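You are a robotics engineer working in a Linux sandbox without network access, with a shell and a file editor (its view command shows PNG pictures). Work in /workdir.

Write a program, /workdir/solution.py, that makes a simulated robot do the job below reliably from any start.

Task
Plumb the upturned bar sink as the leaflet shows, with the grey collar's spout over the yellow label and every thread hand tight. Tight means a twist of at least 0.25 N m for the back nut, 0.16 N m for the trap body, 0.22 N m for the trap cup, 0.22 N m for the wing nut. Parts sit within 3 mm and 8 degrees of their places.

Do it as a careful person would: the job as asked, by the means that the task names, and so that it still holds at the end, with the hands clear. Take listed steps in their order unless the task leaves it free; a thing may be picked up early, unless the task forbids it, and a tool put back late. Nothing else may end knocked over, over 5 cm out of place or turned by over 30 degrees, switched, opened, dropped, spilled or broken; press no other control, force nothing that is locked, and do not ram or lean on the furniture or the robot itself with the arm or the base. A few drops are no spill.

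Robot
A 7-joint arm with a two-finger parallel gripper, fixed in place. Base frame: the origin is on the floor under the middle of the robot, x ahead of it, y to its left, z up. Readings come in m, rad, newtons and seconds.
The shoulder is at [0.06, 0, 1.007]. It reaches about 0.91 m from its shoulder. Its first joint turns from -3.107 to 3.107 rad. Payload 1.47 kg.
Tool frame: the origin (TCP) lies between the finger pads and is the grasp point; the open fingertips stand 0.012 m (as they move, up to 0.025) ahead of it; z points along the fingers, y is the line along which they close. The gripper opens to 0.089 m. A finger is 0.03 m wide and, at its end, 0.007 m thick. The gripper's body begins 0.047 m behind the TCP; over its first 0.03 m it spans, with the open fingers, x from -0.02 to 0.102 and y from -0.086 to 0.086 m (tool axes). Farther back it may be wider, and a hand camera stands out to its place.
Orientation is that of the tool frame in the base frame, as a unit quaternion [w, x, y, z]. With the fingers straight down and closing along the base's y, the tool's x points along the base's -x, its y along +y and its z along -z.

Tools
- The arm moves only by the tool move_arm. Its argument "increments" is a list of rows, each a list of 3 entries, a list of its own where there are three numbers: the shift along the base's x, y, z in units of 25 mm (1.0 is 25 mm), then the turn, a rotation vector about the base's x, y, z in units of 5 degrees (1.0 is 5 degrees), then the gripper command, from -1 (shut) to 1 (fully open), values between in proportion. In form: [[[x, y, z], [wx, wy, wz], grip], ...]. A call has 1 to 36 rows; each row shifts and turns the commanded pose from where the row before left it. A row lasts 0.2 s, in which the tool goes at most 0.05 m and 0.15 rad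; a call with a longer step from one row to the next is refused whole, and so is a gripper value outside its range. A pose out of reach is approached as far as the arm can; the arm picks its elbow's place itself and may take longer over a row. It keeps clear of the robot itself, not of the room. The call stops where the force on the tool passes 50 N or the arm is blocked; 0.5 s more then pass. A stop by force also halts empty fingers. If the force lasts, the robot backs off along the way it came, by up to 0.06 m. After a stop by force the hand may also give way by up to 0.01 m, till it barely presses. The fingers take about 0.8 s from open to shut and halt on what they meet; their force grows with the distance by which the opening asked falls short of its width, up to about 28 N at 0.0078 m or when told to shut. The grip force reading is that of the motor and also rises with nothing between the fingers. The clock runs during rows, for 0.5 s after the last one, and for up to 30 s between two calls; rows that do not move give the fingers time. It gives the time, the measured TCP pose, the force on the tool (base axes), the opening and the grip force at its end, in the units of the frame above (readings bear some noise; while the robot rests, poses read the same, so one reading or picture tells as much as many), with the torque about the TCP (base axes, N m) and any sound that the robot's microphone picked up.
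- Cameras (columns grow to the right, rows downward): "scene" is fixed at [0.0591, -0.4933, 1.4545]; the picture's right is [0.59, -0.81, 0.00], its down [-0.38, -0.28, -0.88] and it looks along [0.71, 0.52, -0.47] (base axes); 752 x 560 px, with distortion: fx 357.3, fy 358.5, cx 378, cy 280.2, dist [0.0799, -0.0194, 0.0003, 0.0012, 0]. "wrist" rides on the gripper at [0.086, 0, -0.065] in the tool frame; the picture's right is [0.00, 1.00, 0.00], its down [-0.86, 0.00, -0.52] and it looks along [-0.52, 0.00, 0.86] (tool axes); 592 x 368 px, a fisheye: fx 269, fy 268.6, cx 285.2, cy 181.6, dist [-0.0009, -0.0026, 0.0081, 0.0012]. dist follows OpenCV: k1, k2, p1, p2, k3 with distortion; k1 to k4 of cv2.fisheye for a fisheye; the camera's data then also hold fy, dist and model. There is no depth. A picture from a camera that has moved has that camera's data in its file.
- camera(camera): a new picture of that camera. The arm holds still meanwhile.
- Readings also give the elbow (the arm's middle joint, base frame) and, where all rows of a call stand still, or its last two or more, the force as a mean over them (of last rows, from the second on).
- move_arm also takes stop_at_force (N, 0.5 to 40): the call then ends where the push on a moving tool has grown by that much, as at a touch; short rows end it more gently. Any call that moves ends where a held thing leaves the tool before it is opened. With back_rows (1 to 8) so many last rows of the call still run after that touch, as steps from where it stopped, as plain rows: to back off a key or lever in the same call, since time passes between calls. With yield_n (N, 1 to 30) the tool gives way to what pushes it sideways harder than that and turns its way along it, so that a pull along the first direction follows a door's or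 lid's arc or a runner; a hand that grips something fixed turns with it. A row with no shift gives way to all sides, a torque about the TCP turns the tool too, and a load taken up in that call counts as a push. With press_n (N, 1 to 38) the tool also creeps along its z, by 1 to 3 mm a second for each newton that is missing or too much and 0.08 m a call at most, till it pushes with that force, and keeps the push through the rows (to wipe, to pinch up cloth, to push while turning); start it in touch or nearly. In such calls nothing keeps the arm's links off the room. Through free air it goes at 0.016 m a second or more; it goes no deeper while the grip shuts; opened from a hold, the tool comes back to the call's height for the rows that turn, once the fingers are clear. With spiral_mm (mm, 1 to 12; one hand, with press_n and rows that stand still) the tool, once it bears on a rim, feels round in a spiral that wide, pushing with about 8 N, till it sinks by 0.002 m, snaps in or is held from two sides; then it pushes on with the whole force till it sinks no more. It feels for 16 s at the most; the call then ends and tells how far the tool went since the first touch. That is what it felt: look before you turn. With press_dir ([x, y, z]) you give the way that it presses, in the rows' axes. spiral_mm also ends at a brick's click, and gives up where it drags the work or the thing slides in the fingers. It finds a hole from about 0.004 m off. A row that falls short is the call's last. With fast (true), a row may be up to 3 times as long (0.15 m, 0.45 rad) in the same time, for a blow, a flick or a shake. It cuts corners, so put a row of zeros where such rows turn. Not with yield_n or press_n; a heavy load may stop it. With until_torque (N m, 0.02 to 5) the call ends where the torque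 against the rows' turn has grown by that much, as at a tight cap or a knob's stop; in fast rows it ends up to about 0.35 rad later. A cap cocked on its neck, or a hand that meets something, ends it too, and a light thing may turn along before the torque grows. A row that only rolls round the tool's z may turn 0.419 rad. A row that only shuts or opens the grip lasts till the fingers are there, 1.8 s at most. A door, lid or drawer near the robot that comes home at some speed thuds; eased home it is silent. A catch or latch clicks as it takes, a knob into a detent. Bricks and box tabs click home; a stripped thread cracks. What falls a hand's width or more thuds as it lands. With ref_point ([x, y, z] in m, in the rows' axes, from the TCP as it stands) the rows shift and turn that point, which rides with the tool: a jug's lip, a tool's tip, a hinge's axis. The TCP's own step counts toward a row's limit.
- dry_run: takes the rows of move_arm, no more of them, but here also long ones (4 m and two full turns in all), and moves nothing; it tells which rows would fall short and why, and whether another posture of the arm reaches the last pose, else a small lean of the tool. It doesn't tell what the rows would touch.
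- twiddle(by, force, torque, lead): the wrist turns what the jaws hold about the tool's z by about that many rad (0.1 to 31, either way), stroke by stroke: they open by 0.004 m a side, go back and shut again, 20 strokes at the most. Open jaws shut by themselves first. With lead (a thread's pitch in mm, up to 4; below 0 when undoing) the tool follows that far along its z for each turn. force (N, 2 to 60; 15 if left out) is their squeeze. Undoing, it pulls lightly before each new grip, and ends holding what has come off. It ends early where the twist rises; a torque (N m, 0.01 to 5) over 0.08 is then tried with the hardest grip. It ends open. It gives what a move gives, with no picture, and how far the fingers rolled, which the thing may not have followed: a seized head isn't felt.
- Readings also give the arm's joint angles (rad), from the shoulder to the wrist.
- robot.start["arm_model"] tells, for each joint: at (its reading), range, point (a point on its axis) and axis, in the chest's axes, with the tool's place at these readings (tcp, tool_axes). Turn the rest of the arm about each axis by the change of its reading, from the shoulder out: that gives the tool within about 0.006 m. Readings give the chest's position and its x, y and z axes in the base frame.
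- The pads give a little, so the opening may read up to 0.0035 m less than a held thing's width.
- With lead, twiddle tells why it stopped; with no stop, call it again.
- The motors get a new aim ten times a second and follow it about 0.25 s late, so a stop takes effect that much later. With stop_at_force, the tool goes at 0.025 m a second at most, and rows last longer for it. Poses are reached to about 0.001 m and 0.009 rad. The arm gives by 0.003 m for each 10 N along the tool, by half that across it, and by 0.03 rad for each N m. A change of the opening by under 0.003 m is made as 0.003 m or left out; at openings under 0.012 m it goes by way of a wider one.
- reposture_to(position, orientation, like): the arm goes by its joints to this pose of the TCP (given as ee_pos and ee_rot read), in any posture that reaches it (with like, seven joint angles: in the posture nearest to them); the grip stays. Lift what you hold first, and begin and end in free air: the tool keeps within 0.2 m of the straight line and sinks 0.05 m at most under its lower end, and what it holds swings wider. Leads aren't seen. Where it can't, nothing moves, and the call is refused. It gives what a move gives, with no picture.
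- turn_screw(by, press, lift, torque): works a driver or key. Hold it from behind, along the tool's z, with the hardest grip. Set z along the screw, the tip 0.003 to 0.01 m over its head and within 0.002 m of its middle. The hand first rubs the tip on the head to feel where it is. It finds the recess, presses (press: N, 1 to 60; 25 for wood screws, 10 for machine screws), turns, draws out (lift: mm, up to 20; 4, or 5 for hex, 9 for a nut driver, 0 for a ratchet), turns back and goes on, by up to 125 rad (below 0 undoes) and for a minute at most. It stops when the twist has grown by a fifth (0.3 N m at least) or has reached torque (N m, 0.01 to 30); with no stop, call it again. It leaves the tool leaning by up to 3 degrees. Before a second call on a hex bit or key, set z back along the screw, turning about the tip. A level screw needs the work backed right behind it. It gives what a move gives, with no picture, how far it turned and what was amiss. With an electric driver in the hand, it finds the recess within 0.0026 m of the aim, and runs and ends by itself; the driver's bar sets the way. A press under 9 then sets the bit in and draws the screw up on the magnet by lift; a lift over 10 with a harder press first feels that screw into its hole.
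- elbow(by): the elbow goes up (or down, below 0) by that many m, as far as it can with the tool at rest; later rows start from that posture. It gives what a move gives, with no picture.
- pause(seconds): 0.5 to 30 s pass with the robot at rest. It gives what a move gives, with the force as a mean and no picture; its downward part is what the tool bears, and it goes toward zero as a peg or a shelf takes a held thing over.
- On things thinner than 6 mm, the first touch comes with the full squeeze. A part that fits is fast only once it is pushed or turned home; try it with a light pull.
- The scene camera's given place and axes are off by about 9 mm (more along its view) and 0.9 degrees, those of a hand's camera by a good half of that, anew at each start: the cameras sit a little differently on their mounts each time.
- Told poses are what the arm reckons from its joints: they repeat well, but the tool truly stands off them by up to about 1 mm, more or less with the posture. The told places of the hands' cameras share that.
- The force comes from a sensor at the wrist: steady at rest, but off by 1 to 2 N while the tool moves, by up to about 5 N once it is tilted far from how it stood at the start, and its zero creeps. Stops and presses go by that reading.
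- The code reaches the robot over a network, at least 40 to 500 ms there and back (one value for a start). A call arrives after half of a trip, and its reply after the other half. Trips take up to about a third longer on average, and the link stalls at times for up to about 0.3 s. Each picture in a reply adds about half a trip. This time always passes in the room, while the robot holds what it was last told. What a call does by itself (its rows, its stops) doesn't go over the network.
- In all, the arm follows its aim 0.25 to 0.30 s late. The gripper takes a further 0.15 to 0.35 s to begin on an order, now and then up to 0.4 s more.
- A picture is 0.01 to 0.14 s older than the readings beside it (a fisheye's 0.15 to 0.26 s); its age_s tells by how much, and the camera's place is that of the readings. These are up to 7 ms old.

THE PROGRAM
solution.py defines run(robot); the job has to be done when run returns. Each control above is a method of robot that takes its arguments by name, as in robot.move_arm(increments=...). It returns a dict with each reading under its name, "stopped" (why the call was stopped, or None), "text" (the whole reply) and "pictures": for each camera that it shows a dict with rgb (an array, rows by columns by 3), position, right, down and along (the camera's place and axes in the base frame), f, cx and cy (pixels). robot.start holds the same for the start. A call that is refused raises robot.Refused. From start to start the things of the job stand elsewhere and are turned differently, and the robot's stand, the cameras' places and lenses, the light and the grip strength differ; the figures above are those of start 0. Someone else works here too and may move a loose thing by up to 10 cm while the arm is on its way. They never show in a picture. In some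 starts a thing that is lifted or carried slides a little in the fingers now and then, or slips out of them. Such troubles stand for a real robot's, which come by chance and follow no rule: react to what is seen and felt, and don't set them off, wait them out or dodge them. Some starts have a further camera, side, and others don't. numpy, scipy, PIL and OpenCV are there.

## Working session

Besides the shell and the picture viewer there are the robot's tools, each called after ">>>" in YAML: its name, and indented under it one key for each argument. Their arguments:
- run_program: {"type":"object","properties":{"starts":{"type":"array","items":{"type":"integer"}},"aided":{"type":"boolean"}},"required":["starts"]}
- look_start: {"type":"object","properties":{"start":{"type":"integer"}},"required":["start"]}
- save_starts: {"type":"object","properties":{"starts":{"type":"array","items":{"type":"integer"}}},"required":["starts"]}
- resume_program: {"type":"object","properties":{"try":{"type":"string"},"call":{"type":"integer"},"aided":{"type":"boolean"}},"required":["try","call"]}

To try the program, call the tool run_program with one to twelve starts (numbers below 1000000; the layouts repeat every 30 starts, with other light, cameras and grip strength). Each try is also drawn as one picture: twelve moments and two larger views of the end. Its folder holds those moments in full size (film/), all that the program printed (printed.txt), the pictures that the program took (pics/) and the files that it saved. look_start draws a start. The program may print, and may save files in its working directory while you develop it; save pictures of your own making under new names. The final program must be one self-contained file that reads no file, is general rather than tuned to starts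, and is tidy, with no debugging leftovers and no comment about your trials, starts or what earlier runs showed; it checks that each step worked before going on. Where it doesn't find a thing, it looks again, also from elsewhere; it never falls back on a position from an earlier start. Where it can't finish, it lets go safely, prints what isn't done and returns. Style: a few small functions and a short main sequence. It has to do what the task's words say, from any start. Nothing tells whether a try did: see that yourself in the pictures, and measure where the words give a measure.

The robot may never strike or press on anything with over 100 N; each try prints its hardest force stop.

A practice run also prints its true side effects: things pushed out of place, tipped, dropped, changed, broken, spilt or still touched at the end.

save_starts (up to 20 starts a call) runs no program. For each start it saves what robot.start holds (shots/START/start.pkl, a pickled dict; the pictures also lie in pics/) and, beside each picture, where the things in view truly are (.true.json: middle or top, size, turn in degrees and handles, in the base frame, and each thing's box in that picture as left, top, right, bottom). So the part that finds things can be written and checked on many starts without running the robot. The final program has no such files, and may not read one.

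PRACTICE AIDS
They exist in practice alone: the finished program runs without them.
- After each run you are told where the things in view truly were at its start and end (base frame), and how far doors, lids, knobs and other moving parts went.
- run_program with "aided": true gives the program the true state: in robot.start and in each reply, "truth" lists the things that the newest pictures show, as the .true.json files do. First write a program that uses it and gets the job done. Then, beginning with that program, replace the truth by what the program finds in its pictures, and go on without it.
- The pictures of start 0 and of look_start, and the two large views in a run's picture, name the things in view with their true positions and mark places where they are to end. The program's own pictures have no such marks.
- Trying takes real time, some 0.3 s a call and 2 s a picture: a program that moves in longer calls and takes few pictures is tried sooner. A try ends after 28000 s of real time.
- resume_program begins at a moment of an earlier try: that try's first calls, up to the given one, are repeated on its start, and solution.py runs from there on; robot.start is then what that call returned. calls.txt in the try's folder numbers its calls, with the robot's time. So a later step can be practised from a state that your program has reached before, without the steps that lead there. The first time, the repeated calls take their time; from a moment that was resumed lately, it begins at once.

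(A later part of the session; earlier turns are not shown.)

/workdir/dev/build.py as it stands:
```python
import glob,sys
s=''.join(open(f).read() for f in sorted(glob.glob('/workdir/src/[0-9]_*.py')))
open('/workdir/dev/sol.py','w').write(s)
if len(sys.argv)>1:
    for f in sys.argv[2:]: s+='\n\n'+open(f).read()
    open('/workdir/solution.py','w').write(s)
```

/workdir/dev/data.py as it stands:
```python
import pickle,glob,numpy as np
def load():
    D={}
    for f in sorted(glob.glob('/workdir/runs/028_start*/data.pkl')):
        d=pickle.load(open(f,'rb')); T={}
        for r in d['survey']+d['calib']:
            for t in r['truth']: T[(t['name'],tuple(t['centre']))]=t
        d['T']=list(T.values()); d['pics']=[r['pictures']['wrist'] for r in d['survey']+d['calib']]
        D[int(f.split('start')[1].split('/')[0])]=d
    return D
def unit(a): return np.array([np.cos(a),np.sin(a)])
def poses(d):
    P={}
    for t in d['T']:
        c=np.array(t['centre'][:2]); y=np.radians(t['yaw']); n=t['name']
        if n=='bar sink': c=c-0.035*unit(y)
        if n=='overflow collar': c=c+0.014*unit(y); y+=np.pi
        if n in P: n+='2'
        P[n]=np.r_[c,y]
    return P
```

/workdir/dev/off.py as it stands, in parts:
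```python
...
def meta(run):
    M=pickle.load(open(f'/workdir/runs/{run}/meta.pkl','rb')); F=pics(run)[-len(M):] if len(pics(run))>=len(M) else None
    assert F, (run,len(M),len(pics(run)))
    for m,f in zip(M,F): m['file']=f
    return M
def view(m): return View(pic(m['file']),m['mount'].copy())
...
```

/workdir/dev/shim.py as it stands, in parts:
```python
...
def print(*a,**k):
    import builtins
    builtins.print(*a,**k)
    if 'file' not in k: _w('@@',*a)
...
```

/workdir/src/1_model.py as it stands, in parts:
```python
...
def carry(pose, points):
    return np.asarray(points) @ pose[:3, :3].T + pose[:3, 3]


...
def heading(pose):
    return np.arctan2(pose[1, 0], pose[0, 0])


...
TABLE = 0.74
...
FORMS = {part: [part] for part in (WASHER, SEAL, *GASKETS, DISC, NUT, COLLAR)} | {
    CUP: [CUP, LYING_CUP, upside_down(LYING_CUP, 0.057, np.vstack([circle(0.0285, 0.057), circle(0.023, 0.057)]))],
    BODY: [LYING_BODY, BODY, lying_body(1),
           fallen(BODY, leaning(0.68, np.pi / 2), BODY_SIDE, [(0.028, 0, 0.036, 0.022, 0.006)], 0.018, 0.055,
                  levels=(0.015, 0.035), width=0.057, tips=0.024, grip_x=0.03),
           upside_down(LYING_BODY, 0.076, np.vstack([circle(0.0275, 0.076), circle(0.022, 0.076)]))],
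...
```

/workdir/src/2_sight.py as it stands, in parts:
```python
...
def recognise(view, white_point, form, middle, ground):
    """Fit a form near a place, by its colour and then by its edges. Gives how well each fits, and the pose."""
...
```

```bash
cd /workdir; cat src/5_pick* src/6_fit*
```

```text
# ---------------------------------------------------------------- picking up and setting down

TILTS = (0, 0.09, 0.17, 0.27, 0.38, 0.5, 0.62, 0.73, 0.84)


@dataclass
class Hold:
    """A way to hold a part."""
    part: Part
    inside: np.ndarray          # the part's pose in the tool frame
    width: float                # of what is between the fingers
    opening: float              # with which they come and go
    final: bool                 # whether the part can go to its place like this
    cost: float

    @property
    def hang(self):
        """How far the fingers or the part reach from the TCP."""
        return max(0.025, norm(self.inside[:3, 3]))

    def tool(self, pos, yaw):
        """The tool pose that holds the part level at pos while the hand faces yaw."""
        tool = inv(self.inside)
        facing = tool[:2, 0] + tool[:2, 2]
        return frame(pos, yaw - np.arctan2(facing[1], facing[0])) @ tool


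def alike(part, pose, yaw):
    """Of the poses in which a part looks the same, the one that is turned nearest to a yaw."""
    turn = yaw - heading(pose)
    return pose @ frame((), part.period * round(turn / part.period) if part.period else turn)


def pinch(part, pose, ground, yaw, tilt, roll, side, width):
    """The tool pose that puts the fingertips at a part's flanks or astride its wall, just clear of the ground."""
    edge = min(0.015, 0.0025 / max(np.sin(tilt), 0.01))
    point = carry(pose, (part.grip_x, 0, part.tips)) + side * (part.width - width) / 2 * frame((), yaw)[:3, 1]
    point[2] = max(point[2], ground + 0.001 + edge * abs(np.sin(tilt)) + (width / 2 + 0.015) * abs(np.sin(roll)))
    return hand(point, yaw, tilt, roll) @ frame((0.015 - edge, 0, -tip(width)))


def directions(bench, part, on_rails):
    """Yaws of the hand that suit a part, each with how far it is off the best one."""
    pose, rails = bench.poses[part], heading(bench.poses[REST])
    if part.along:
        axis, slants = heading(pose), (0,) if part.becomes else (0, -0.4, 0.4, -0.8, 0.8)
    elif on_rails and part is WASHER:
        axis, slants = rails, (0, -0.12, 0.12)
    else:
        yaws = bench.arm.bearing(pose[:3, 3]) + np.arange(-2.8, 2.9, 0.2)
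        return [(yaw, 0) for yaw in yaws if not on_rails or abs(np.sin(yaw - rails)) > 0.55]
    return [(axis + flip + slant, abs(slant)) for flip, slant in product((0, np.pi), slants)]


def holds(bench, part, ground):
    """The ways to take a part where it lies, each with its tool pose."""
    on_rails = abs(ground - RAILS) < 0.001
    ground -= 0.008 * (on_rails and part is WASHER)
    rolls = (0, -0.13, 0.13, -0.26, 0.26, -0.45, 0.45) if part.becomes and part.along else (0,)
    for (yaw, slant), tilt, roll, side in product(directions(bench, part, on_rails), {part.tilt, *TILTS}, rolls, part.sides):
        pose = alike(part, bench.poses[part], yaw)
        width = part.width / 2 - np.sqrt(part.bore ** 2 - 0.015 ** 2) if side else part.width
        opening = 0.05 if slant > 0.2 else width + (0.01 if side else 0.012 if part is WING_NUT else 0.015)
        final = (tilt <= 0.17 if part is WASHER else tilt == part.tilt) and slant < 0.2 and bool(side) == part.soft
        if part.becomes:
            final = final and np.cos(yaw - heading(pose)) > 0
        wrist = abs(wrap(yaw - bench.arm.bearing(pose[:3, 3])))
        cost = 2 * (not final) + abs(tilt) * (1 + 4 * part.soft) + slant + abs(roll) + 0.25 * abs(side) + 0.05 * wrist
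        if part is COLLAR:
            cost += 0.2 * abs(np.sin(yaw - heading(pose)))
        tool = pinch(part, pose, ground, yaw, tilt, roll, side, width)
        if carry(tool, (0, 0, tip(width)))[2] < pose[2, 3] + part.tips + 0.008:
            yield Hold(part, inv(tool) @ pose, width, opening, final, cost), tool


def over_part(hold, tool):
    """The pose from which a part is looked at before it is taken."""
    return raised(tool, hold.part.height - hold.part.tips + 0.045)


def choose_hold(bench, step, part):
    """The best hold that the arm reaches with room for the hand, and its tool pose."""
    arm, pose, options = bench.arm, bench.poses[part], []
    ground = pose[2, 3] - part.origin
    for hold, tool in holds(bench, part, ground):
        fingertips = np.vstack([hand_balls(width, tool) for width in (hold.opening, hold.width)])
        fingertips = fingertips[fingertips[:, 3] < 0.005]
        if step.part not in (COLLAR, BODY) or len(part.boxes) == 1 or prism_gap(fingertips, pose, part.boxes[-1:], 1) > 0.003:
            room = bench.clearance(hand_balls(hold.opening, tool), (part,), ground)
            options += [(hold.cost - 50 * min(room, 0.012), len(options), hold, tool)] * int(room > 0.002)
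    for _, _, hold, tool in sorted(options):
        if (arm.reaches(tool) and arm.reaches(over_part(hold, tool))
                and bench.clearance(arm.balls(tool, hold.opening), (part,), ground) > 0.002
                and (part is not step.part or not hold.final or approach(bench, step, hold) is not None)):
            return hold, tool
    raise Trouble("the hand finds no room to take it")


def hover(bench, step):
    """Choose a hold and look at the part from just above it; choose anew if it lies otherwise than was thought."""
    for _ in range(4):
        hold, tool = choose_hold(bench, step, bench.form(step.part))
        bench.arm.travel(over_part(hold, tool), bench.cruise(), hold.opening)
        bench.locate(step.part)
        if hold.part in bench.poses:
            thought = heading(tool @ hold.inside)
            bench.poses[hold.part] = alike(hold.part, bench.poses[hold.part], thought)
            if abs(wrap(heading(bench.poses[hold.part]) - thought)) < 0.3:
                return hold
    raise Trouble("it cannot be made out")


def pick_up(bench, step):
    arm, hold = bench.arm, hover(bench, step)
    part, pose = hold.part, bench.poses.pop(hold.part)
    tool = pose @ inv(hold.inside)
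    above = raised(tool, part.height - part.tips + 0.012)
    arm.move(above)
    arm.settle(above, hold.inside[:3, 3])
    thin = part.height < 0.006 and tool[2, 3] - tip(hold.width) > pose[2, 3]
    if arm.feel(raised(tool, -0.003 * thin), 3) and arm.pose[2, 3] > tool[2, 3] + 0.002:
        raise Trouble("the fingers met something on the way down")
    if thin:
        arm.go(raised(arm.pose, 0.001))
    if not arm.clamp(hold.width):
        raise Trouble("the fingers did not close on it")
    across = hold.inside[1, 3]
    hold.inside = inv(arm.pose) @ pose
    hold.inside[1, 3] = across
    bench.held = hold


def check_hold(bench, view):
    """See where the level part sits in the fingers, as it may have slid."""
    hold, arm = bench.held, bench.arm
    if not arm.holds:
        raise Trouble("it slipped out of the fingers")
    note("hold", hold.part, arm.pose @ hold.inside)
    level = trace(view, hold.part.outline, arm.pose @ hold.inside, 0.005)
    sunk = refine([view], hold.part.outline, level[0], SPACE, (0.002, 0.0013, 0.001))
    pose, share = sunk if abs(sunk[0] - level[0])[2, 3] > 0.002 and sunk[1] > level[1] else level
    note("plan", hold.part, pose, share=share, shift=1000 * (inv(arm.pose) @ pose - hold.inside)[:3, 3])
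    if share < 0.25:
        raise Trouble("it sits askew in the fingers")
    hold.inside = inv(arm.pose) @ pose


def let_go(bench):
    bench.arm.grip(bench.held.opening)
    bench.held = None


def parking(bench, hold):
    """An open place with room for hand and wrist: the tool pose that sets the part there, and the upright one over it."""
    arm, best = bench.arm, (0.008, None)
    for place, turn in product(bench.open_places()[:25], (-1.05, 1.05, -1.57, 1.57)):
        yaw = arm.bearing(place) + turn
        goal = hold.tool(place + (0, 0, hold.part.origin), yaw)
        room = bench.clearance(arm.balls(goal, hold.opening)) if arm.reaches(goal) else 0
        best = max(best, (room, (goal, hand((*place[:2], bench.cruise(hold.hang)), yaw))), key=lambda option: option[0])
        if room > 0.024:
            break
    if best[1] is None:
        raise Trouble("there is no open place for it")
    return best[1]


def set_aside(bench):
    """Stand the held part on an open place, where the upright hand can take it."""
    arm, hold = bench.arm, bench.held
    if hold.part.becomes and hold.final:
        hold.part, hold.inside, hold.final = hold.part.becomes, hold.inside @ hold.part.laid, False
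    goal, upright = parking(bench, hold)
    arm.travel(upright, upright[2, 3])
    arm.travel(raised(goal, 0.05), upright[2, 3])
    arm.feel(raised(goal, -0.006), 3)
    if not arm.holds:
        raise Trouble("it slipped out of the fingers")
    pose = arm.pose @ hold.inside
    let_go(bench)
    bench.poses[hold.part] = frame((*pose[:2, 3], TABLE + hold.part.origin), heading(pose))
    arm.move(raised(arm.aim, 0.03), step=0.01)
    arm.travel(upright, upright[2, 3])


def fetch(bench, step):
    """Take a step's part in a hold that fits its place, by way of open places if need be."""
    for _ in range(5):
        pick_up(bench, step)
        if bench.held.final and bench.held.part is step.part:
            return
        set_aside(bench)
    raise Trouble("no hold fits its place")


# ---------------------------------------------------------------- fitting

ATTEMPTS = 6
FIRST_STROKE = 1.2      # turned under a light push, so that a thread catches
FORK = 0.013            # opening of the fingers astride the wing nut's wings
FORK_PLAY = 0.3
HOOK_SLANT = 0.18       # of a rubber ring that is hooked over its post
PUSHES = [(0, 22), (1.57, 25), (0.8, 30), (-0.8, 38)]      # turn of the hand, force


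def facings(bench, step):
    """Yaws in which the hand may work at a step's place, the best first."""
    sink = bench.poses[SINK]
    if step.part is WING_NUT:
        return heading(sink) + FIRST_STROKE / 2 + np.array([0, np.pi])
    if step.post:
        return heading(sink) + np.array([0, -0.1, 0.1, -0.2, 0.2, -0.3, 0.3, -0.45, 0.45])
    return bench.arm.bearing(sink[:3, 3]) + np.array([0, 0.6, -0.6, 1.2, -1.2, 1.8])


def roomiest(bench, step, tools, width, stroke=0.0):
    """Of some poses, the first that the arm reaches with room for the hand and for a stroke of the wrist, or None."""
    arm, but = bench.arm, () if step.post else (SINK,)
    tools = [tool for tool in tools if arm.reaches(tool) and arm.posture(tool)[6] + stroke < WRIST_LIMIT + 0.05]
    rooms = [min(bench.clearance(arm.balls(tool, width) + (0, 0, 0.005, 0), but), 0.006) for tool in tools]
    return tools[np.argmax(rooms)] if tools and max(rooms) > -0.002 else None


def approach(bench, step, hold):
    """The tool pose at which the held part comes to rest on its place, or None."""
    foot = bench.post(step, step.rests)
    if step.yaw is None:
        tools = [hold.tool(foot, yaw) for yaw in facings(bench, step)]
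    else:
        tools = [frame(foot, heading(bench.poses[SINK]) + step.yaw) @ inv(hold.inside)]
    return roomiest(bench, step, tools, hold.opening, FIRST_STROKE * bool(step.turn))


def sight_post(bench, step, tool, height, mouth):
    """Come to over a tool pose at a step's place and follow the sink by a mouth there. Gives the picture."""
    arm, look = bench.arm, tool @ frame((0 if step.post else -0.05, 0, 0))
    for pose in arm.way_up(look, height)[-1:] * bool(step.post) + [look]:
        arm.travel(pose, height)
        view = bench.look()
        bench.track_sink(view, mouth)
    return view


def line_up(bench, step):
    """Carry the held part to just over its place. Gives the pose at which it will rest."""
    arm, hold = bench.arm, bench.held
    goal = approach(bench, step, hold)
    if goal is None:
        raise Trouble("the hand finds no room at its place")
    check_hold(bench, sight_post(bench, step, raised(goal, step.rim - step.rests + 0.045), bench.cruise(hold.hang), step.mouth))
    if step.yaw is None:
        goal = hold.tool(bench.post(step, step.rests), heading(goal))
    else:
        goal = frame(bench.post(step, step.rests), heading(bench.poses[SINK]) + step.yaw) @ inv(hold.inside)
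    if step.part.soft:
        goal = hooked(goal, hold)
    arm.move(raised(goal, step.rim - step.rests + 0.025), step=0.015)
    above = raised(goal, step.rim - step.rests + 0.007 + 0.005 * step.part.soft)
    arm.move(above, step=0.01, stop_at_force=5)
    arm.settle(above, hold.inside[:3, 3])
    return goal


def lower(bench, step, goal):
    """Let a rigid part down over its post, feeling for the way if it catches."""
    arm, hold = bench.arm, bench.held

    def high():
        return (arm.pose @ hold.inside)[2, 3] > step.rests + 0.002

    arm.feel(goal, step=0.002)
    if high():
        arm.send((0, 0, 0), (0, 0, 0), 8, press_n=4)
    if high() and (arm.pose @ hold.inside)[2, 3] > step.rim - 0.004:
        arm.send((0, 0, 0), (0, 0, 0), 3, press_n=8, spiral_mm=3)
    if high():
        arm.feel(raised(arm.pose, goal[2, 3] - arm.pose[2, 3] - 0.003), 10, step=0.002)
    if high():
        raise Trouble("it does not go down over its place")
    felt = (arm.pose @ hold.inside)[:2, 3] - bench.post(step, 0)[:2]
    bench.poses[SINK] = frame(felt) @ bench.poses[SINK]


def hooked(tool, hold):
    """The tool pose that slants a ring about its middle, its free side low and a little beyond the post."""
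    side = np.sign(hold.inside[1, 3])
    middle = frame(hold.inside[:3, 3])
    return tool @ middle @ frame((0, 0.002 * side, 0), 0, 0, HOOK_SLANT * side) @ inv(middle)


def hook_on(bench, step, goal):
    """Lower a slanted rubber ring till the finger in it is on the rim, and draw its free side against the post."""
    arm, hold = bench.arm, bench.held
    back = unit((goal[:3, 3] - carry(goal, hold.inside[:3, 3] * (0, 1, 0))) * (1, 1, 0))
    arm.feel(raised(goal, -0.005), 3, step=0.002)
    note("hook", step.part, arm.pose @ hold.inside)
    if (arm.pose @ hold.inside)[2, 3] > step.rim + 0.002:
        raise Trouble("it does not go over its post")
    arm.go(frame(0.003 * back) @ raised(goal, (arm.pose - goal)[2, 3]), step=0.001)
    arm.feel(raised(arm.aim, -0.003), 3, step=0.002)
    note("hook", step.part, arm.pose @ hold.inside)


def put_on(bench, step):
    """Bring a step's part onto its post, start its thread if it has one, and let go."""
    arm = bench.arm
    fetch(bench, step)
    goal = line_up(bench, step)
    (hook_on if step.part.soft else lower)(bench, step, goal)
    if step.turn:
        foot = carry(arm.pose, bench.held.inside[:3, 3]) - arm.pose[:3, 3]
        arm.roll(FIRST_STROKE, 0.12, press_n=4, until_torque=0.15, ref_point=foot.tolist())
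    bench.turned = FIRST_STROKE
    let_go(bench)


def foot_height(bench, step):
    """How far down its thread a part has come."""
    return step.rests + (step.seat - step.rests) * min(bench.turned / step.turn, 1) if step.turn else step.seat


def look_again(bench, step):
    """Follow the sink with the part on its post. Gives the picture."""
    arm, part, foot = bench.arm, step.part, foot_height(bench, step)
    top = max(step.rim + 0.005, foot + part.height)
    yaws = sorted(facings(bench, step)[:2 + 4 * (not step.post)], key=lambda yaw: abs(wrap(yaw - heading(arm.aim))))
    tool = roomiest(bench, step, [hand(bench.post(step, top + 0.065), yaw) for yaw in yaws], arm.width)
    if tool is None:
        raise Trouble("the hand finds no room at its place")
    mouth = step.mouth if part.crown is None else placed(part.crown, frame((0, 0, foot - TABLE)))
    return sight_post(bench, step, tool, bench.cruise(), mouth)


def aim_spout(bench, step):
    """Look where the collar's spout points, and turn the collar till it is over the label."""
    arm, part, yaw = bench.arm, step.part, heading(bench.poses[SINK]) + step.yaw
    grip = hand(bench.post(step, step.seat + part.tips + tip(part.width)), yaw)
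    for _ in range(4):
        arm.travel(raised(grip, 0.08), bench.cruise(), part.width + 0.015)
        pose, share = trace(bench.look(), part.outline, frame(bench.post(step, step.seat), yaw), 0.003, np.arange(-0.5, 0.5, 0.03))
        off = wrap(heading(pose) - yaw)
        note("spout", part, pose, share=share, off=np.degrees(off))
        if share < 0.25:
            raise Trouble("it is not on its seat")
        if abs(off) < 0.05:
            return
        arm.feel(grip @ frame((), -off))
        if arm.clamp(part.width):
            arm.roll(off, 0.05)
        arm.grip(part.width + 0.015)
    raise Trouble("its spout does not come over the label")


def push_home(bench, step):
    """Push a part down with the fingertips until it is felt on its seat, harder and from other sides if it sticks."""
    arm, part, facing = bench.arm, step.part, heading(bench.arm.aim)
    top = step.seat + part.height
    for turn, force in PUSHES:
        sides = [hand(bench.post(step, top + tip(step.push)), facing + turn * part.soft - flip) for flip in (0, np.pi)]
        goal = roomiest(bench, step, sorted(sides, key=lambda side: abs(wrap(heading(side) - facing))), step.push)
        if goal is None:
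            continue
        clear = raised(goal, max(step.rim - top, 0) + 0.015)
        arm.roll(arm.posture(goal)[6] - arm.joints[6])
        arm.move(clear, step.push, still=2)
        arm.settle(clear, (0, 0, 0))
        arm.feel(raised(goal, -0.0004 * force - 0.002), force)
        over = arm.pose[2, 3] - tip(arm.opening) - top
        note("push", part, arm.pose, over=1000 * over)
        if arm.go(clear, step.push + 0.012, step=0.015):
            arm.move(clear, step=0.015)
        if abs(over) < 0.0022:
            return
        if over < 0:
            raise Trouble("it is not on its post")
    raise Trouble("it does not go down to its seat")


def stroke(arm, step, free_run, zero):
    """Turn on to the wrist's limit: briskly for a free run, then slowly, and in small steps once the twist rises.
    Tells whether the thread is tight."""
    lead, small_steps = (step.rests - step.seat) / step.turn, 0
    if free_run > 0.2:
        arm.roll(min(free_run, WRIST_LIMIT - arm.joints[6]), 0.25, lead, until_torque=0.15)
    for _ in range(60):
        if arm.twist - zero >= step.twist:
            return True
        room = WRIST_LIMIT - arm.joints[6]
        if room < 0.05:
            break
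        small_steps = 6 if arm.stopped or arm.twist - zero > 0.09 else small_steps - 1
        if small_steps > 0:
            arm.roll(0.03, still=2)
        else:
            arm.roll(min(room, 2.3), 0.065, lead, until_torque=0.08)
    return False


def grip_again(bench, step, foot):
    """Turn the open hand back and grip a round part anew. Gives the twist that the open hand reads."""
    arm, part = bench.arm, step.part
    arm.grip(part.width + 0.013)
    arm.roll(-WRIST_LIMIT - arm.joints[6])
    goal = hand(bench.post(step, foot + part.tips + tip(part.width)), heading(arm.aim))
    arm.move(raised(goal, max((arm.aim - goal)[2, 3], 0)))
    arm.move(goal, stop_at_force=6)
    arm.settle(goal, (0, 0, 0))
    zero = arm.twist
    if not arm.clamp(part.width):
        raise Trouble("it is not on its place")
    return zero


def fork_again(bench, step, foot, wings):
    """Lift the fingers off the wing nut, turn back and set them astride its wings, which lie about along the yaw wings."""
    arm, low = bench.arm, bench.post(step, foot + 0.0125 + tip(FORK))
    arm.move(raised(arm.aim, max(low[2] + 0.013 - arm.aim[2, 3], 0)))
    start = (arm.joints[6] + wrap(heading(arm.pose) - wings) + WRIST_LIMIT) % np.pi - WRIST_LIMIT
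    arm.roll(start - arm.joints[6])
    for yaw in heading(arm.aim) - np.array([0, 0.3, 0.6, -0.3, -0.6]):
        arm.move(raised(hand(low, yaw), 0.013), FORK, still=2, stop_at_force=8)
        zero = arm.twist
        if not arm.feel(hand(low, yaw)) or arm.pose[2, 3] < low[2] + 0.002:
            return zero
    raise Trouble("the fingers do not go astride its wings")


def tighten(bench, step, view):
    """Screw a part down stroke by stroke until the wrist feels the twist asked."""
    arm, part, play = bench.arm, step.part, FORK_PLAY * (step.part is WING_NUT)
    if play:
        seen, share = trace(view, part.outline, frame(bench.post(step, foot_height(bench, step))), 0.003, part.yaws(0.1))
        note("wings", part, seen, share=share)
        wings = heading(seen)
    limit, tight = max(bench.turned, step.turn) + 10, False
    while not tight and bench.turned < limit:
        foot = foot_height(bench, step)
        zero = fork_again(bench, step, foot, wings) if play else grip_again(bench, step, foot)
        start = arm.joints[6]
        tight = stroke(arm, step, step.turn - bench.turned - 2, zero)
        bench.turned += arm.joints[6] - start - play
        wings = heading(arm.pose) + play
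        note("stroke", step.part, arm.pose, turned=bench.turned, twist=arm.twist - zero)
    if play:
        arm.roll(-play)
    else:
        arm.grip(part.width + 0.013)
    if not tight or bench.turned < 0.75 * step.turn:
        raise Trouble("its thread does not run to a tight seat")


def finish(bench, step):
    """Bring a part that is on its post to its seat."""
    bench.top = max(bench.top, step.rests + step.part.height)
    view = look_again(bench, step)
    if step.part is COLLAR:
        aim_spout(bench, step)
    if step.push:
        push_home(bench, step)
    if step.turn:
        tighten(bench, step, view)


def free_hand(bench):
    arm = bench.arm
    arm.aim = arm.pose
    if bench.held and arm.holds:
        set_aside(bench)
    elif arm.holds:
        arm.grip(arm.opening + 0.012)
    bench.held = None


def fit(bench, step):
    """Do a step. After any trouble, look at the whole table again: a part that no longer lies there is on its post."""
    bench.turned, bench.ghosts = 0.0, []
    for attempt in range(ATTEMPTS):
        try:
            if attempt or not bench.form(step.part):
                free_hand(bench)
                bench.survey((0, 0.12, -0.12)[attempt % 3], step.part if attempt else None)
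            if bench.form(step.part):
                put_on(bench, step)
            finish(bench, step)
        except (Trouble, bench.arm.robot.Refused) as trouble:
            print(f"{step.part.name}: {trouble}")
        else:
            bench.loose.remove(step.part)
            bench.stack.append(([(step.post, 0, 0, 0, step.part.radius)], step.seat + step.part.height))
            note("fitted", step.part, None)
            return True
    return False


def withdraw(bench):
    """Put down whatever is still held, and lift the hand clear."""
    arm = bench.arm
    try:
        free_hand(bench)
    except (Trouble, arm.robot.Refused):
        arm.feel(raised(arm.pose, TABLE - arm.pose[2, 3]), 3, step=0.02)
        arm.grip(arm.opening + 0.012)
    for pose in arm.way_up(arm.pose, bench.cruise(0.06)):
        arm.go(pose)


def run(robot):
    bench, to_do = Bench(Arm(robot)), list(STEPS)
    while to_do and fit(bench, to_do[0]):
        to_do.pop(0)
    withdraw(bench)
    print(f"Not done: {', '.join(step.part.name for step in to_do)}" if to_do else "All parts are fitted.")
```

```bash
cd /workdir/dev; cat t9.py; cat off.py; cat shim.py; cat sum.py; cat t6.py; ls ../runs | tail -30
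```

```text
# recognition of fallen forms on the hover pictures of the drop experiment
from off import *
import time
ims=[]
for r in sys.argv[1:]:
    M=pickle.load(open(f'/workdir/runs/038_start{r}/meta.pkl','rb')); F=pics(f'038_start{r}')
    k=max(i for i,m in enumerate(M) if m['pose'][2,3]>1.03); n=len(M)-k-1
    for m,f in zip(M[-n:],F[-n:]):
        m['file']=f; v=view(m)
        c=[t for t in m['truth'] if t['name'] in('dip tube','trap cup','wing nut','trap body')]
        if not c: continue
        t=min(c,key=lambda t:norm(np.array(t['centre'][:2])-m['pose'][:2,3]))
        if norm(np.array(t['centre'][:2])-m['pose'][:2,3])>0.035: continue
        part=next(p for p in FORMS if p.name==t['name']); t0=time.time()
        o=[recognise(v,m['white'],fo,np.array(t['centre'][:2])+(0.004,-0.004),TABLE) for fo in FORMS[part]]
        i=int(np.argmax([x[1]*min(x[0],0.3) for x in o])); fo=FORMS[part][i]
        print(r,m['n'],t['name'],t['tilt'],t['yaw'],'->',i,' '.join(f'{x[0]:.2f}/{x[1]:.2f}' for x in o),np.round(1000*(carry(o[i][2],fo.middle)[:2]-t['centre'][:2])),round(np.degrees(heading(o[i][2]))),f'{time.time()-t0:.1f}s',flush=True)
        ims.append(draw(v,[placed(fo.outline,o[i][2])],k=1.25 if part is not WING_NUT else 2.5,size=160 if part is not WING_NUT else 80,text=f"{r} {m['n']} {i}"))
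save(ims,8,f'/tmp/a{sys.argv[1]}.png')
# offline access to the pictures of a run
import sys,glob,json,pickle,os
sys.path.insert(0,'/workdir/dev')
from sol import *
import sol
from PIL import Image,ImageDraw
sol.note=lambda *a,**k:None
def pic(f):
    d=json.load(open(f[:-3]+'json')); d['rgb']=np.array(Image.open(f).convert('RGB')); return d
def pics(run): return [f for f in sorted(glob.glob(f'/workdir/runs/{run}/pics/*_wrist.png'),key=lambda f:int(os.path.basename(f).split('_')[0])) if '/000_' not in f]
def project(view,points):
    seen,l=carry(inv(view.pose),points),view.picture
    r=np.hypot(seen[...,0],seen[...,1])+1e-9; a=np.arctan2(r,seen[...,2]); s=a*np.polyval([*l['dist'][::-1],1.0],a**2)/r
    return np.c_[l['f']*s*seen[...,0]+l['cx'],l['fy']*s*seen[...,1]+l['cy']]
def draw(view,outs,crop=None,k=3,text='',size=200):
    px=[project(view,view.pose[:3,3]+view.rays(o[view.facing(o)])[0]) for o in outs]
    if crop is None:
        c=(px[0].min(0)+px[0].max(0))/2; crop=(int(c[0]-size/2),int(c[1]-size/2),int(c[0]+size/2),int(c[1]+size/2))
    m=Image.fromarray(view.picture['rgb']).crop(crop); m=m.resize((int(m.width*k),int(m.height*k)),Image.BICUBIC); d=ImageDraw.Draw(m)
    for p,c in zip(px,('red','lime','cyan','yellow')):
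        for x,y in (p+0.5-crop[:2])*k: d.ellipse((x-1,y-1,x+1,y+1),fill=c)
    d.text((3,3),text,fill='yellow'); return m
def save(ims,cols,out='/tmp/a.png'):
    w=max(m.width for m in ims);h=max(m.height for m in ims)
    W=Image.new('RGB',(w*cols,h*((len(ims)+cols-1)//cols)))
    for i,m in enumerate(ims): W.paste(m,(w*(i%cols),h*(i//cols)))
    W.save(out)
def meta(run):
    M=pickle.load(open(f'/workdir/runs/{run}/meta.pkl','rb')); F=pics(run)[-len(M):] if len(pics(run))>=len(M) else None
    assert F, (run,len(M),len(pics(run)))
    for m,f in zip(M,F): m['file']=f
    return M
def view(m): return View(pic(m['file']),m['mount'].copy())
def origin(t):
    c=np.array(t['centre'],float); y=np.radians(t['yaw']); u=np.array([np.cos(y),np.sin(y),0]); v=np.array([-u[1],u[0],0])
    if t['name']=='bar sink': return frame(c-0.035*u-(0,0,0.078),y)
    if t['name']=='overflow collar': return frame(c+0.014*u-(0,0,0.009),y+np.pi)
    if t['name']=='trap body': return frame(c-0.016*u-0.037*v+(0,0,0.003),y+np.pi/2) if t['tilt']>45 else frame(c-0.016*v-(0,0,0.037),y+np.pi)
    return frame(c-(0,0,t['size'][2]/2),y)
def true(m,name,near=None):
    c=[t for t in m['truth'] if t['name'] in name]
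    if not c: return None,None
    t=min(c,key=lambda t:norm(np.array(t['centre'])-near) if near is not None else 0); return origin(t),t
def part_of(held):
    name,lying,_=held
    return LYING_BODY if lying else BODY if name=='trap body' else next(p for p in SEARCH_ORDER if p.name==name)
import time as _time, traceback as _tb
_T={'meta':[], 'last':{}, 'n':0, 'things':[]}
_log=open('log.txt','w')
def _w(*a):
    print(*a,file=_log); _log.flush()
def _truth(shape,pose):
    c=[t for t in _T['things'] if t['name'] in shape.name or shape.name in t['name']]
    if not c: return None
    t=min(c,key=lambda t:norm(np.array(t['centre'])-pose[:3,3]) if pose is not None else -t['centre'][2])
    return t
def _origin(t):
    c=np.array(t['centre'],float); y=np.radians(t['yaw']); u=np.array([np.cos(y),np.sin(y),0]); v=np.array([-u[1],u[0],0])
    if t['name']=='bar sink': return c-0.035*u-(0,0,0.078),y
    if t['name']=='overflow collar': return c+0.014*u-(0,0,0.009),y+np.pi
    if t['name']=='trap body': return (c-0.016*u-0.037*v,y+np.pi/2) if t['tilt']>45 else (c-0.016*v-(0,0,0.037),y+np.pi)
    return c-(0,0,t['size'][2]/2),y
def _form(k): return next((f.index(k) for f in FORMS.values() if k in f),0)
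def note(tag,shape,pose,**k):
    s=f"## {tag} {shape.name} "+' '.join(f'{a}={np.round(b,2).tolist()}' for a,b in k.items())
    if tag=='fitted':
        _R.camera(camera='wrist') if _T['aided'] else None
        s+=' '+' | '.join(f"{t['name']} {t['centre']} {t['yaw']} {t['tilt']}" for t in _T['things'] if t['name'] in shape.name or t['name']=='bar sink')
        s+=f" t={_T.get('time')} n={_T['n']}"
    elif tag not in('stroke','push'):
        t=_truth(shape,pose); s+=f" at {np.round(pose[:3,3],4)} yaw {np.degrees(heading(pose)):.1f}"
        if t:
            o,y=_origin(t); s+=f" ERR {np.round(1000*(pose[:3,3]-o),1)} {np.degrees(wrap(heading(pose)-y)):.1f} tilt {t['tilt']}"
    _w(s)
class _Spy:
    def __init__(s,r): s.r=r; s.start=r.start; s.Refused=r.Refused
    def __getattr__(s,name):
        def call(**k):
            who='>'.join(f.name for f in _tb.extract_stack()[:-1] if f.name in globals() and f.name not in('run','_run','fit','put_on','fetch','finish','_pick') or f.name in('travel','settle','survey','feel','grip','roll'))
            try: r=getattr(s.r,name)(**k)
            except s.Refused as e: _w('REFUSED',who,name,e); raise
            _T['n']+=1; _T['last']=r
            if name=='camera':
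                _T['things']=r.get('truth',[]); _w(_T['n'],who,'camera')
                b=_T.get('bench'); h=b and b.held
                _T['meta'].append(dict(n=_T['n'],who=who,truth=_T['things'],mount=b and b.mount.copy(),pose=b and b.arm.pose.copy(),opening=b and b.arm.opening,white=b and b.white_point,
                    held=h and (h.part.name,_form(h.part),h.inside.copy()),poses=b and {(k.name,_form(k)):v.copy() for k,v in b.poses.items()}))
                import pickle; pickle.dump(_T['meta'],open('meta.pkl','wb'))
                return r
            _T['time']=r['time']
            w,x,y,z=r['ee_rot']; R=Rotation.from_quat([x,y,z,w]).as_matrix()
            extra=[l for l in r['text'].split('\n') if l.split(':')[0] not in ('time','ee_pos','ee_rot','wrist_force','torque','opening','grip_force','joint angles','elbow','chest position','chest axes','mean force','stopped','joints allow a turn about the tool\'s z of') and l!=r['stopped']]
            _w(_T['n'],f"{r['time']}",who,name[:3],*[a for a in k if a in('press_n','spiral_mm')],r['ee_pos'],f"y{np.arctan2(R[1,0],R[0,0]):.2f} t{np.degrees(np.arccos(np.clip(-R[2,2],-1,1))):.0f} j{r['joint angles'][6]:.2f} F{r['wrist_force']} T{r['torque'][2]} o{r['opening']} g{r['grip_force']}",('STOP '+r['stopped'][:110]) if r['stopped'] else '',*extra)
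            return r
        return call
_run=run
_init=Bench.__init__
def _i(s,arm): _init(s,arm); _T['bench']=s
Bench.__init__=_i
_pick=pick_up
def pick_up(bench,step):
    _pick(bench,step)
    if _T['aided']: _R.camera(camera='wrist'); note('took',bench.held.part,bench.arm.pose@bench.held.inside)
def print(*a,**k):
    import builtins
    builtins.print(*a,**k)
    if 'file' not in k: _w('@@',*a)
def run(robot):
    global _R
    _R=_Spy(robot); _T['aided']='truth' in robot.start
    _run(_R)
# one compact block per run: sum.py PREFIX [regex of ## tags to show]
import sys,glob,re
pat=sys.argv[2] if len(sys.argv)>2 else None
for d in sorted(glob.glob(f'/workdir/runs/{sys.argv[1]}*')):
    n=0;t=0;out=[]
    for l in open(d+'/log.txt'):
        m=re.match(r'(\d+) ([\d.]+)? ?',l)
        if m: n=int(m.group(1)); t=m.group(2) or t
        if l.startswith('@@') or l.startswith('REFUSED') or (pat and l.startswith('##') and re.search(pat,l)):
            l=re.sub(r'; the commanded.*','',l.rstrip()); l=re.sub(r'(?<![\d])0\.(\d)',r'.\1',l); l=re.sub(r' +',' ',l).replace(', ',' ')
            out.append(f'  {n} {l[3:170]}')
    print(d.split('/')[-1],f'n={n} t={t}'); print('\n'.join(out))
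# offline planner check on all layouts, from truth
import sys,pickle,time
from lay import things
from sol import *
import sol
sol.note=lambda *a,**k:None
from data import load,poses as dposes
LEAF={s%30:dposes(d)['waste leaflet'] for s,d in load().items()}
def u2(a): return np.array([np.cos(a),np.sin(a)])
class R:
    def __init__(s,st): s.start=st
def setup(s):
    st=pickle.load(open(f'/workdir/shots/{s}/start.pkl','rb')); b=Bench(Arm(R(st))); g=0
    for t in things(s):
        c=np.array(t['centre'][:2]); y=np.radians(t['yaw']); n=t['name']
        if n=='bar sink': b.poses[SINK]=frame((*(c-0.035*u2(y)),TABLE),y)
        elif n=='overflow collar': b.poses[COLLAR]=frame((*(c+0.014*u2(y)),TABLE),y+np.pi)
        elif n=='trap body': b.poses[LYING_BODY]=frame((*(c-0.016*u2(y)-0.037*u2(y+np.pi/2)),TABLE+0.028),y+np.pi/2)
        elif n=='black gasket': b.poses[GASKETS[g]]=frame((*c,RAILS)); g+=1; rails=y
        elif n!='seal rest':
            p=next(p for p in FORMS if p.name==n); b.poses[p]=frame((*c,RAILS if p in(WASHER,SEAL) else TABLE),y*bool(p.period))
    b.poses[REST]=frame((*np.mean([b.poses[p][:2,3] for p in (SEAL,GASKETS[0],GASKETS[1])]+[b.poses[SEAL][:2,3]+0.076*u2(rails)],0),TABLE),rails)
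    if s in LEAF: q=LEAF[s]; b.poses[LEAFLET]=frame((*(q[:2]-0.085*u2(q[2]+np.pi/2)),TABLE),q[2])
    else: b.poses[LEAFLET]=frame((0.95,0.2,TABLE),-np.pi/2)
    return b
if __name__=='__main__':
  print({k:np.round(v,2).tolist() for k,v in LEAF.items()})
  for s in map(int,sys.argv[1:]):
    b=setup(s); t=time.time(); o=[]
    for st in STEPS:
        p=b.form(st.part)
        if p is None: o.append('-'); continue
        try:
            h,tool=choose_hold(b,st,p)
            room=b.clearance(b.arm.balls(tool,h.opening),(p,REST))
            o.append(f"{p.name.split()[-1][:4]}{'' if h.final else '*'}{'W' if h.width<0.014 else ''}/{np.degrees(np.arccos(min(1,-tool[2,2]))):.0f}/{room*1000:.0f}")
            if h.final and p is st.part:
                a=approach(b,st,h); o[-1]+=f">{b.clearance(b.arm.balls(raised(a,0.005),h.opening),() if st.post else (SINK,))*1000:.0f}"
        except Trouble as e: o.append(p.name+' FAIL')
        del b.poses[p]; b.stack.append(([(st.post,0,0,0,st.part.radius)],st.seat+st.part.height))
    print(s,*o,round(time.time()-t),flush=True)
032_start108
032_start110
032_start115
032_start117
032_start90
032_start91
032_start94
033_start108
034_start120
034_start121
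034_start124
034_start132
034_start138
034_start145
035_start108
036_start108
037_start150
037_start151
037_start152
037_start153
037_start154
037_start155
038_start10
038_start12
038_start2
038_start3
038_start4
038_start5
038_start6
038_start9
```

```bash
cd /workdir; python3 dev/build.py; cd dev; cat > t10.py <<'E'
# form choice on the hover pictures of normal runs
from off import *
import time
for r in sys.argv[1:]:
    M=meta(r)
    for i,m in enumerate(M):
        if 'locate' not in m['who']: continue
        c=[t for t in m['truth'] if t['name'] in('dip tube','trap cup','wing nut','trap body')]
        if not c: continue
        t=min(c,key=lambda t:norm(np.array(t['centre'][:2])-m['pose'][:2,3]))
        if norm(np.array(t['centre'][:2])-m['pose'][:2,3])>0.06: continue
        v=view(m); part=next(p for p in FORMS if p.name==t['name']); t0=time.time()
        o=[recognise(v,m['white'],fo,np.array(t['centre'][:2])+(0.004,-0.004),TABLE) for fo in FORMS[part]]
        i=int(np.argmax([x[1]*min(x[0],0.3) for x in o])); fo=FORMS[part][i]
        print(r,m['n'],t['name'],t['tilt'],t['yaw'],'->',i,' '.join(f'{x[0]:.2f}/{x[1]:.2f}' for x in o),np.round(1000*(carry(o[i][2],fo.middle)[:2]-t['centre'][:2])),round(np.degrees(heading(o[i][2]))),f'{time.time()-t0:.1f}s',flush=True)
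E
python3 t10.py 037_start151 034_start120 034_start121 034_start124 034_start132 2>&1 | tail -40; timeout 500 python3 t6.py 0 1 2 3 4 5 6 7 8 9 10 11 12 13 14 | tail -15
```

```text
0 wash/0/11>8 disc/0/17>13 nut/0/13>1 gaskW/0/38>190 coll/0/23>144 gaskW/0/62>190 nut*/15/67 body*/0/16 sealW/0/87>244 tube/0/43>230 cup/0/79>253 3
1 wash/0/11>8 disc/0/71>13 nut/0/74>1 gaskW/0/31>183 coll*/36/26 gaskW/0/57>183 nut*/5/30 body/0/86 sealW/0/87>234 tube/0/63>243 cup*/5/101 5
2 wash/0/11>8 disc/0/31>13 nut/0/37>1 gaskW/0/37>188 coll*/5/52 gaskW/0/63>188 nut/0/36>164 body/0/13 sealW/0/87>222 tube/0/46>221 cup/0/33>234 3
3 wash/0/11>8 disc/0/66>13 nut/0/19>1 gaskW/0/37>181 coll*/10/46 gaskW/0/63>181 nut/0/17>164 body/0/13 sealW/0/87>232 tube/0/64>243 cup/0/102>263 3
4 wash/0/10>8 disc/0/31>13 nut*/36/12 gaskW/0/38>177 coll*/5/25 gaskW/0/62>177 nut*/5/31 body/0/27 sealW/0/87>229 tube/0/75>238 cup/0/102>260 3
5 wash/0/10>8 disc/0/60>13 nut/0/19>1 gaskW/0/38>194 coll/0/49>142 gaskW/0/63>194 nut*/15/68 body/0/86 sealW/0/87>228 tube/0/69>223 cup/0/67>292 3
6 wash/0/10>8 disc/0/36>13 nut/0/17>1 gaskW/0/37>200 coll*/10/40 gaskW/0/61>200 nut/0/50>152 body/0/48 sealW/0/87>238 tube/0/23>219 cup/0/17>235 2
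7 wash/0/11>8 disc/0/22>13 nut/0/74>1 gaskW/0/37>175 coll*/10/48 gaskW/0/57>175 nut/0/51>155 body/0/39 sealW/0/87>227 tube/0/38>214 cup/0/102>259 2
8 wash/0/10>8 disc/0/29>13 nut/0/53>1 gaskW/0/37>204 coll/0/36>168 gaskW/0/54>204 nut*/22/59 body/0/14 sealW/0/87>251 tube/0/79>249 cup/0/67>262 3
9 wash/0/11>8 disc/0/71>13 nut/0/74>1 gaskW/0/39>183 coll*/5/71 gaskW/0/53>183 nut/0/69>164 body/0/31 sealW/0/87>233 tube/0/61>244 cup/0/47>263 2
10 wash/0/11>8 disc/0/19>13 nut/0/74>1 gaskW/0/38>195 coll/0/42>153 gaskW/0/62>195 nut*/22/67 body/0/49 sealW/0/87>243 tube/0/39>226 cup/0/102>273 3
11 wash/0/11>8 disc/0/16>13 nut/0/13>1 gaskW/0/39>200 coll/0/25>181 gaskW/0/62>200 nut*/10/44 body/0/32 sealW/0/87>248 tube/0/74>258 cup/0/102>277 3
12 wash/0/11>8 disc/0/36>13 nut*/10/4 gaskW/0/39>186 coll/0/28>175 gaskW/0/59>186 nut/0/65>173 body/0/23 sealW/0/87>236 tube/0/59>246 cup/0/102>267 2
13 wash/0/10>8 disc/0/67>13 nut/0/74>1 gaskW/0/37>196 coll*/10/64 gaskW/0/63>196 nut*/5/69 body/0/63 sealW/0/87>244 tube/0/125>254 cup/0/89>274 3
14 wash/0/11>8 disc/0/43>13 nut/0/42>1 gaskW/0/39>201 coll*/36/28 gaskW/0/64>201 nut*/5/45 body/0/33 sealW/0/87>248 tube/0/125>258 cup/0/64>277 4
```

```bash
cd /workdir/dev; python3 - <<'E'
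from off import *
for m in meta('037_start151'): print(m['n'],m['who'],np.round(m['pose'][:3,3],3), m['held'] and m['held'][0])
E
```

```text
3 survey [ 0.465 -0.195  1.04 ] None
6 survey [0.496 0.112 1.04 ] None
9 survey [0.34  0.353 1.04 ] None
12 survey [0.421 0.505 1.04 ] None
15 survey [0.61  0.286 1.04 ] None
18 survey [ 0.68 -0.    1.04] None
21 survey [ 0.604 -0.297  1.04 ] None
24 survey [0.426 0.247 1.   ] None
27 survey [0.408 0.265 1.   ] None
30 survey [0.468 0.275 0.95 ] None
33 survey [0.468 0.275 0.95 ] None
36 survey [0.468 0.275 0.95 ] None
40 survey [0.436 0.224 1.   ] None
44 pick_up>pick_up>hover [0.477 0.459 0.829] None
48 pick_up [0.476 0.459 0.778] blue washer
53 line_up>sight_post [0.475 0.127 0.971] blue washer
56 line_up>sight_post [0.475 0.127 0.841] blue washer
64 look_again>sight_post [0.476 0.127 0.971] None
67 look_again>sight_post [0.476 0.127 0.844] None
73 note [0.475 0.128 0.814] None
77 pick_up>pick_up>hover [ 0.609 -0.096  0.817] None
81 pick_up [ 0.608 -0.094  0.766] clamp disc
85 line_up>sight_post [0.476 0.128 0.972] clamp disc
88 line_up>sight_post [0.476 0.128 0.845] clamp disc
96 look_again>sight_post [0.475 0.127 0.971] None
99 look_again>sight_post [0.476 0.127 0.843] None
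108 note [0.475 0.127 0.814] None
112 pick_up>pick_up>hover [ 0.48  -0.048  0.83 ] None
120 pick_up [ 0.48  -0.048  0.77 ] wing nut
124 line_up>sight_post [0.476 0.128 0.976] wing nut
127 line_up>sight_post [0.476 0.127 0.848] wing nut
137 look_again>sight_post [0.476 0.127 0.971] None
140 look_again>sight_post [0.476 0.127 0.849] None
229 note [0.476 0.127 0.797] None
234 pick_up>pick_up>hover [0.384 0.476 0.832] None
239 survey [ 0.485 -0.146  1.041] None
242 survey [0.48  0.163 1.04 ] None
245 survey [0.295 0.383 1.04 ] None
248 survey [0.357 0.544 1.04 ] None
251 survey [0.571 0.35  1.04 ] None
254 survey [0.676 0.074 1.04 ] None
257 survey [ 0.636 -0.23   1.04 ] None
261 pick_up>pick_up>hover [0.384 0.476 0.832] None
266 survey [ 0.439 -0.242  1.04 ] None
269 survey [0.506 0.058 1.04 ] None
272 survey [0.38  0.317 1.04 ] None
275 survey [0.479 0.458 1.04 ] None
278 survey [0.641 0.219 1.04 ] None
281 survey [ 0.676 -0.074  1.04 ] None
284 survey [ 0.565 -0.36   1.04 ] None
288 pick_up>pick_up>hover [0.384 0.473 0.832] None
297 pick_up [0.382 0.473 0.782] lower black gasket
302 line_up>sight_post [0.419 0.263 0.967] lower black gasket
316 look_again>sight_post [0.431 0.244 0.966] None
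321 note [0.473 0.272 0.932] None
328 pick_up>pick_up>hover [0.527 0.644 0.828] None
335 pick_up [0.527 0.644 0.768] overflow collar
354 pick_up>pick_up>hover [ 0.54  -0.06   0.825] None
359 pick_up [ 0.54  -0.061  0.767] overflow collar
363 line_up>sight_post [0.468 0.223 0.968] overflow collar
372 look_again>sight_post [0.454 0.225 0.965] None
376 aim_spout [0.473 0.272 0.951] None
377 note [0.473 0.272 0.951] None
384 pick_up>pick_up>hover [0.386 0.553 0.831] None
389 pick_up [0.386 0.552 0.782] upper black gasket
396 line_up>sight_post [0.42  0.264 0.967] upper black gasket
406 look_again>sight_post [0.432 0.244 0.966] None
411 note [0.474 0.272 0.935] None
418 pick_up>pick_up>hover [0.41  0.625 0.818] None
426 survey [ 0.486 -0.146  1.04 ] None
429 survey [0.48  0.163 1.04 ] None
432 survey [0.296 0.384 1.04 ] None
435 survey [0.358 0.544 1.04 ] None
438 survey [0.572 0.35  1.04 ] None
441 survey [0.675 0.074 1.041] None
444 survey [ 0.636 -0.23   1.04 ] None
450 pick_up>pick_up>hover [0.489 0.633 0.821] None
459 pick_up [0.487 0.633 0.766] back nut
477 pick_up>pick_up>hover [ 0.48  -0.061  0.819] None
482 pick_up [ 0.479 -0.061  0.765] back nut
486 line_up>sight_post [0.432 0.245 0.966] back nut
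496 look_again>sight_post [0.433 0.301 0.966] None
531 note [0.474 0.272 0.893] None
537 pick_up>pick_up>hover [0.694 0.168 0.866] None
541 pick_up [0.693 0.168 0.781] trap body
563 pick_up>pick_up>hover [ 0.631 -0.03   0.882] None
568 pick_up [ 0.632 -0.03   0.824] trap body
573 line_up>sight_post [0.425 0.261 1.025] trap body
583 look_again>sight_post [0.433 0.3   1.028] None
624 note [0.473 0.272 0.967] None
631 pick_up>pick_up>hover [0.462 0.549 0.83 ] None
641 pick_up [0.46  0.549 0.782] red seal
649 line_up>sight_post [0.418 0.264 1.026] red seal
659 look_again>sight_post [0.432 0.244 1.026] None
664 note [0.473 0.272 0.994] None
668 pick_up>pick_up>hover [0.327 0.042 0.885] None
676 pick_up [0.329 0.042 0.82 ] dip tube
680 line_up>sight_post [0.432 0.244 1.081] dip tube
692 look_again>sight_post [0.431 0.245 1.046] None
701 note [0.473 0.272 1.022] None
708 pick_up>pick_up>hover [0.782 0.009 0.864] None
714 pick_up [0.78  0.008 0.796] trap cup
738 pick_up>pick_up>hover [ 0.66  -0.03   0.863] None
742 pick_up [ 0.66  -0.03   0.797] trap cup
747 line_up>sight_post [0.431 0.244 1.084] trap cup
757 look_again>sight_post [0.432 0.301 1.075] None
792 note [0.473 0.272 1.002] None
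```

```bash
cd /workdir/dev; sed -i "s/'locate' not in m\['who'\]/'hover' not in m['who'] and 'locate' not in m['who']/" t10.py; python3 t10.py 037_start151 037_start150 037_start152 037_start153 037_start154 037_start155 034_start120 034_start121 034_start124 034_start132 2>&1 | tail -40; ls ../runs | head -100 | tr '\n' ' '
```

```text
Traceback (most recent call last):
  File "/workdir/dev/t10.py", line 13, in <module>
    o=[recognise(v,m['white'],fo,np.array(t['centre'][:2])+(0.004,-0.004),TABLE) for fo in FORMS[part]]
       ~~~~~~~~~^^^^^^^^^^^^^^^^^^^^^^^^^^^^^^^^^^^^^^^^^^^^^^^^^^^^^^^^^^^^^^^^
  File "/workdir/dev/sol.py", line 461, in recognise
    pose, share = trace(view, outline, pose, 0.007, turns)
                  ~~~~~^^^^^^^^^^^^^^^^^^^^^^^^^^^^^^^^^^^
  File "/workdir/dev/sol.py", line 403, in trace
    support = np.sqrt(np.minimum(view.contrast(seen[view.facing(seen)], shifts), 60)).mean(0)
                                 ~~~~~~~~~~~~~^^^^^^^^^^^^^^^^^^^^^^^^^^^^^^^^^
  File "/workdir/dev/sol.py", line 358, in contrast
    return np.nan_to_num(norm(self.sample(self.rgb, points + step) - self.sample(self.rgb, points - step), axis=-1))
                              ~~~~~~~~~~~^^^^^^^^^^^^^^^^^^^^^^^^^
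  File "/workdir/dev/sol.py", line 342, in sample
    return cv2.remap(image, columns, rows, cv2.INTER_LINEAR, borderValue=(np.nan,) * 3)
           ~~~~~~~~~^^^^^^^^^^^^^^^^^^^^^^^^^^^^^^^^^^^^^^^^^^^^^^^^^^^^^^^^^^^^^^^^^^^
cv2.error: OpenCV(4.12.0) /io/opencv/modules/imgproc/src/imgwarp.cpp:1703: error: (-215:Assertion failed) !_map1.empty() in function 'remap'

002_start1 004_start1 005_start1 006_start1 007_start1 008_start1 009_start1 010_start1 011_start1 012_start1 013_start1 014_start1 015_start1 016_start1 017_start1 018_start1 019_start1 020_start1 021_start1 022_start1 023_start1 024_start1 025_start1 026_start1 027_start1 028_start30 028_start32 028_start33 028_start37 028_start38 028_start41 028_start45 028_start47 028_start51 028_start55 028_start58 028_start59 029_start60 029_start61 029_start68 029_start80 030_start61 031_start61 032_start102 032_start108 032_start110 032_start115 032_start117 032_start90 032_start91 032_start94 033_start108 034_start120 034_start121 034_start124 034_start132 034_start138 034_start145 035_start108 036_start108 037_start150 037_start151 037_start152 037_start153 037_start154 037_start155 038_start10 038_start12 038_start2 038_start3 038_start4 038_start5 038_start6 038_start9 
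```

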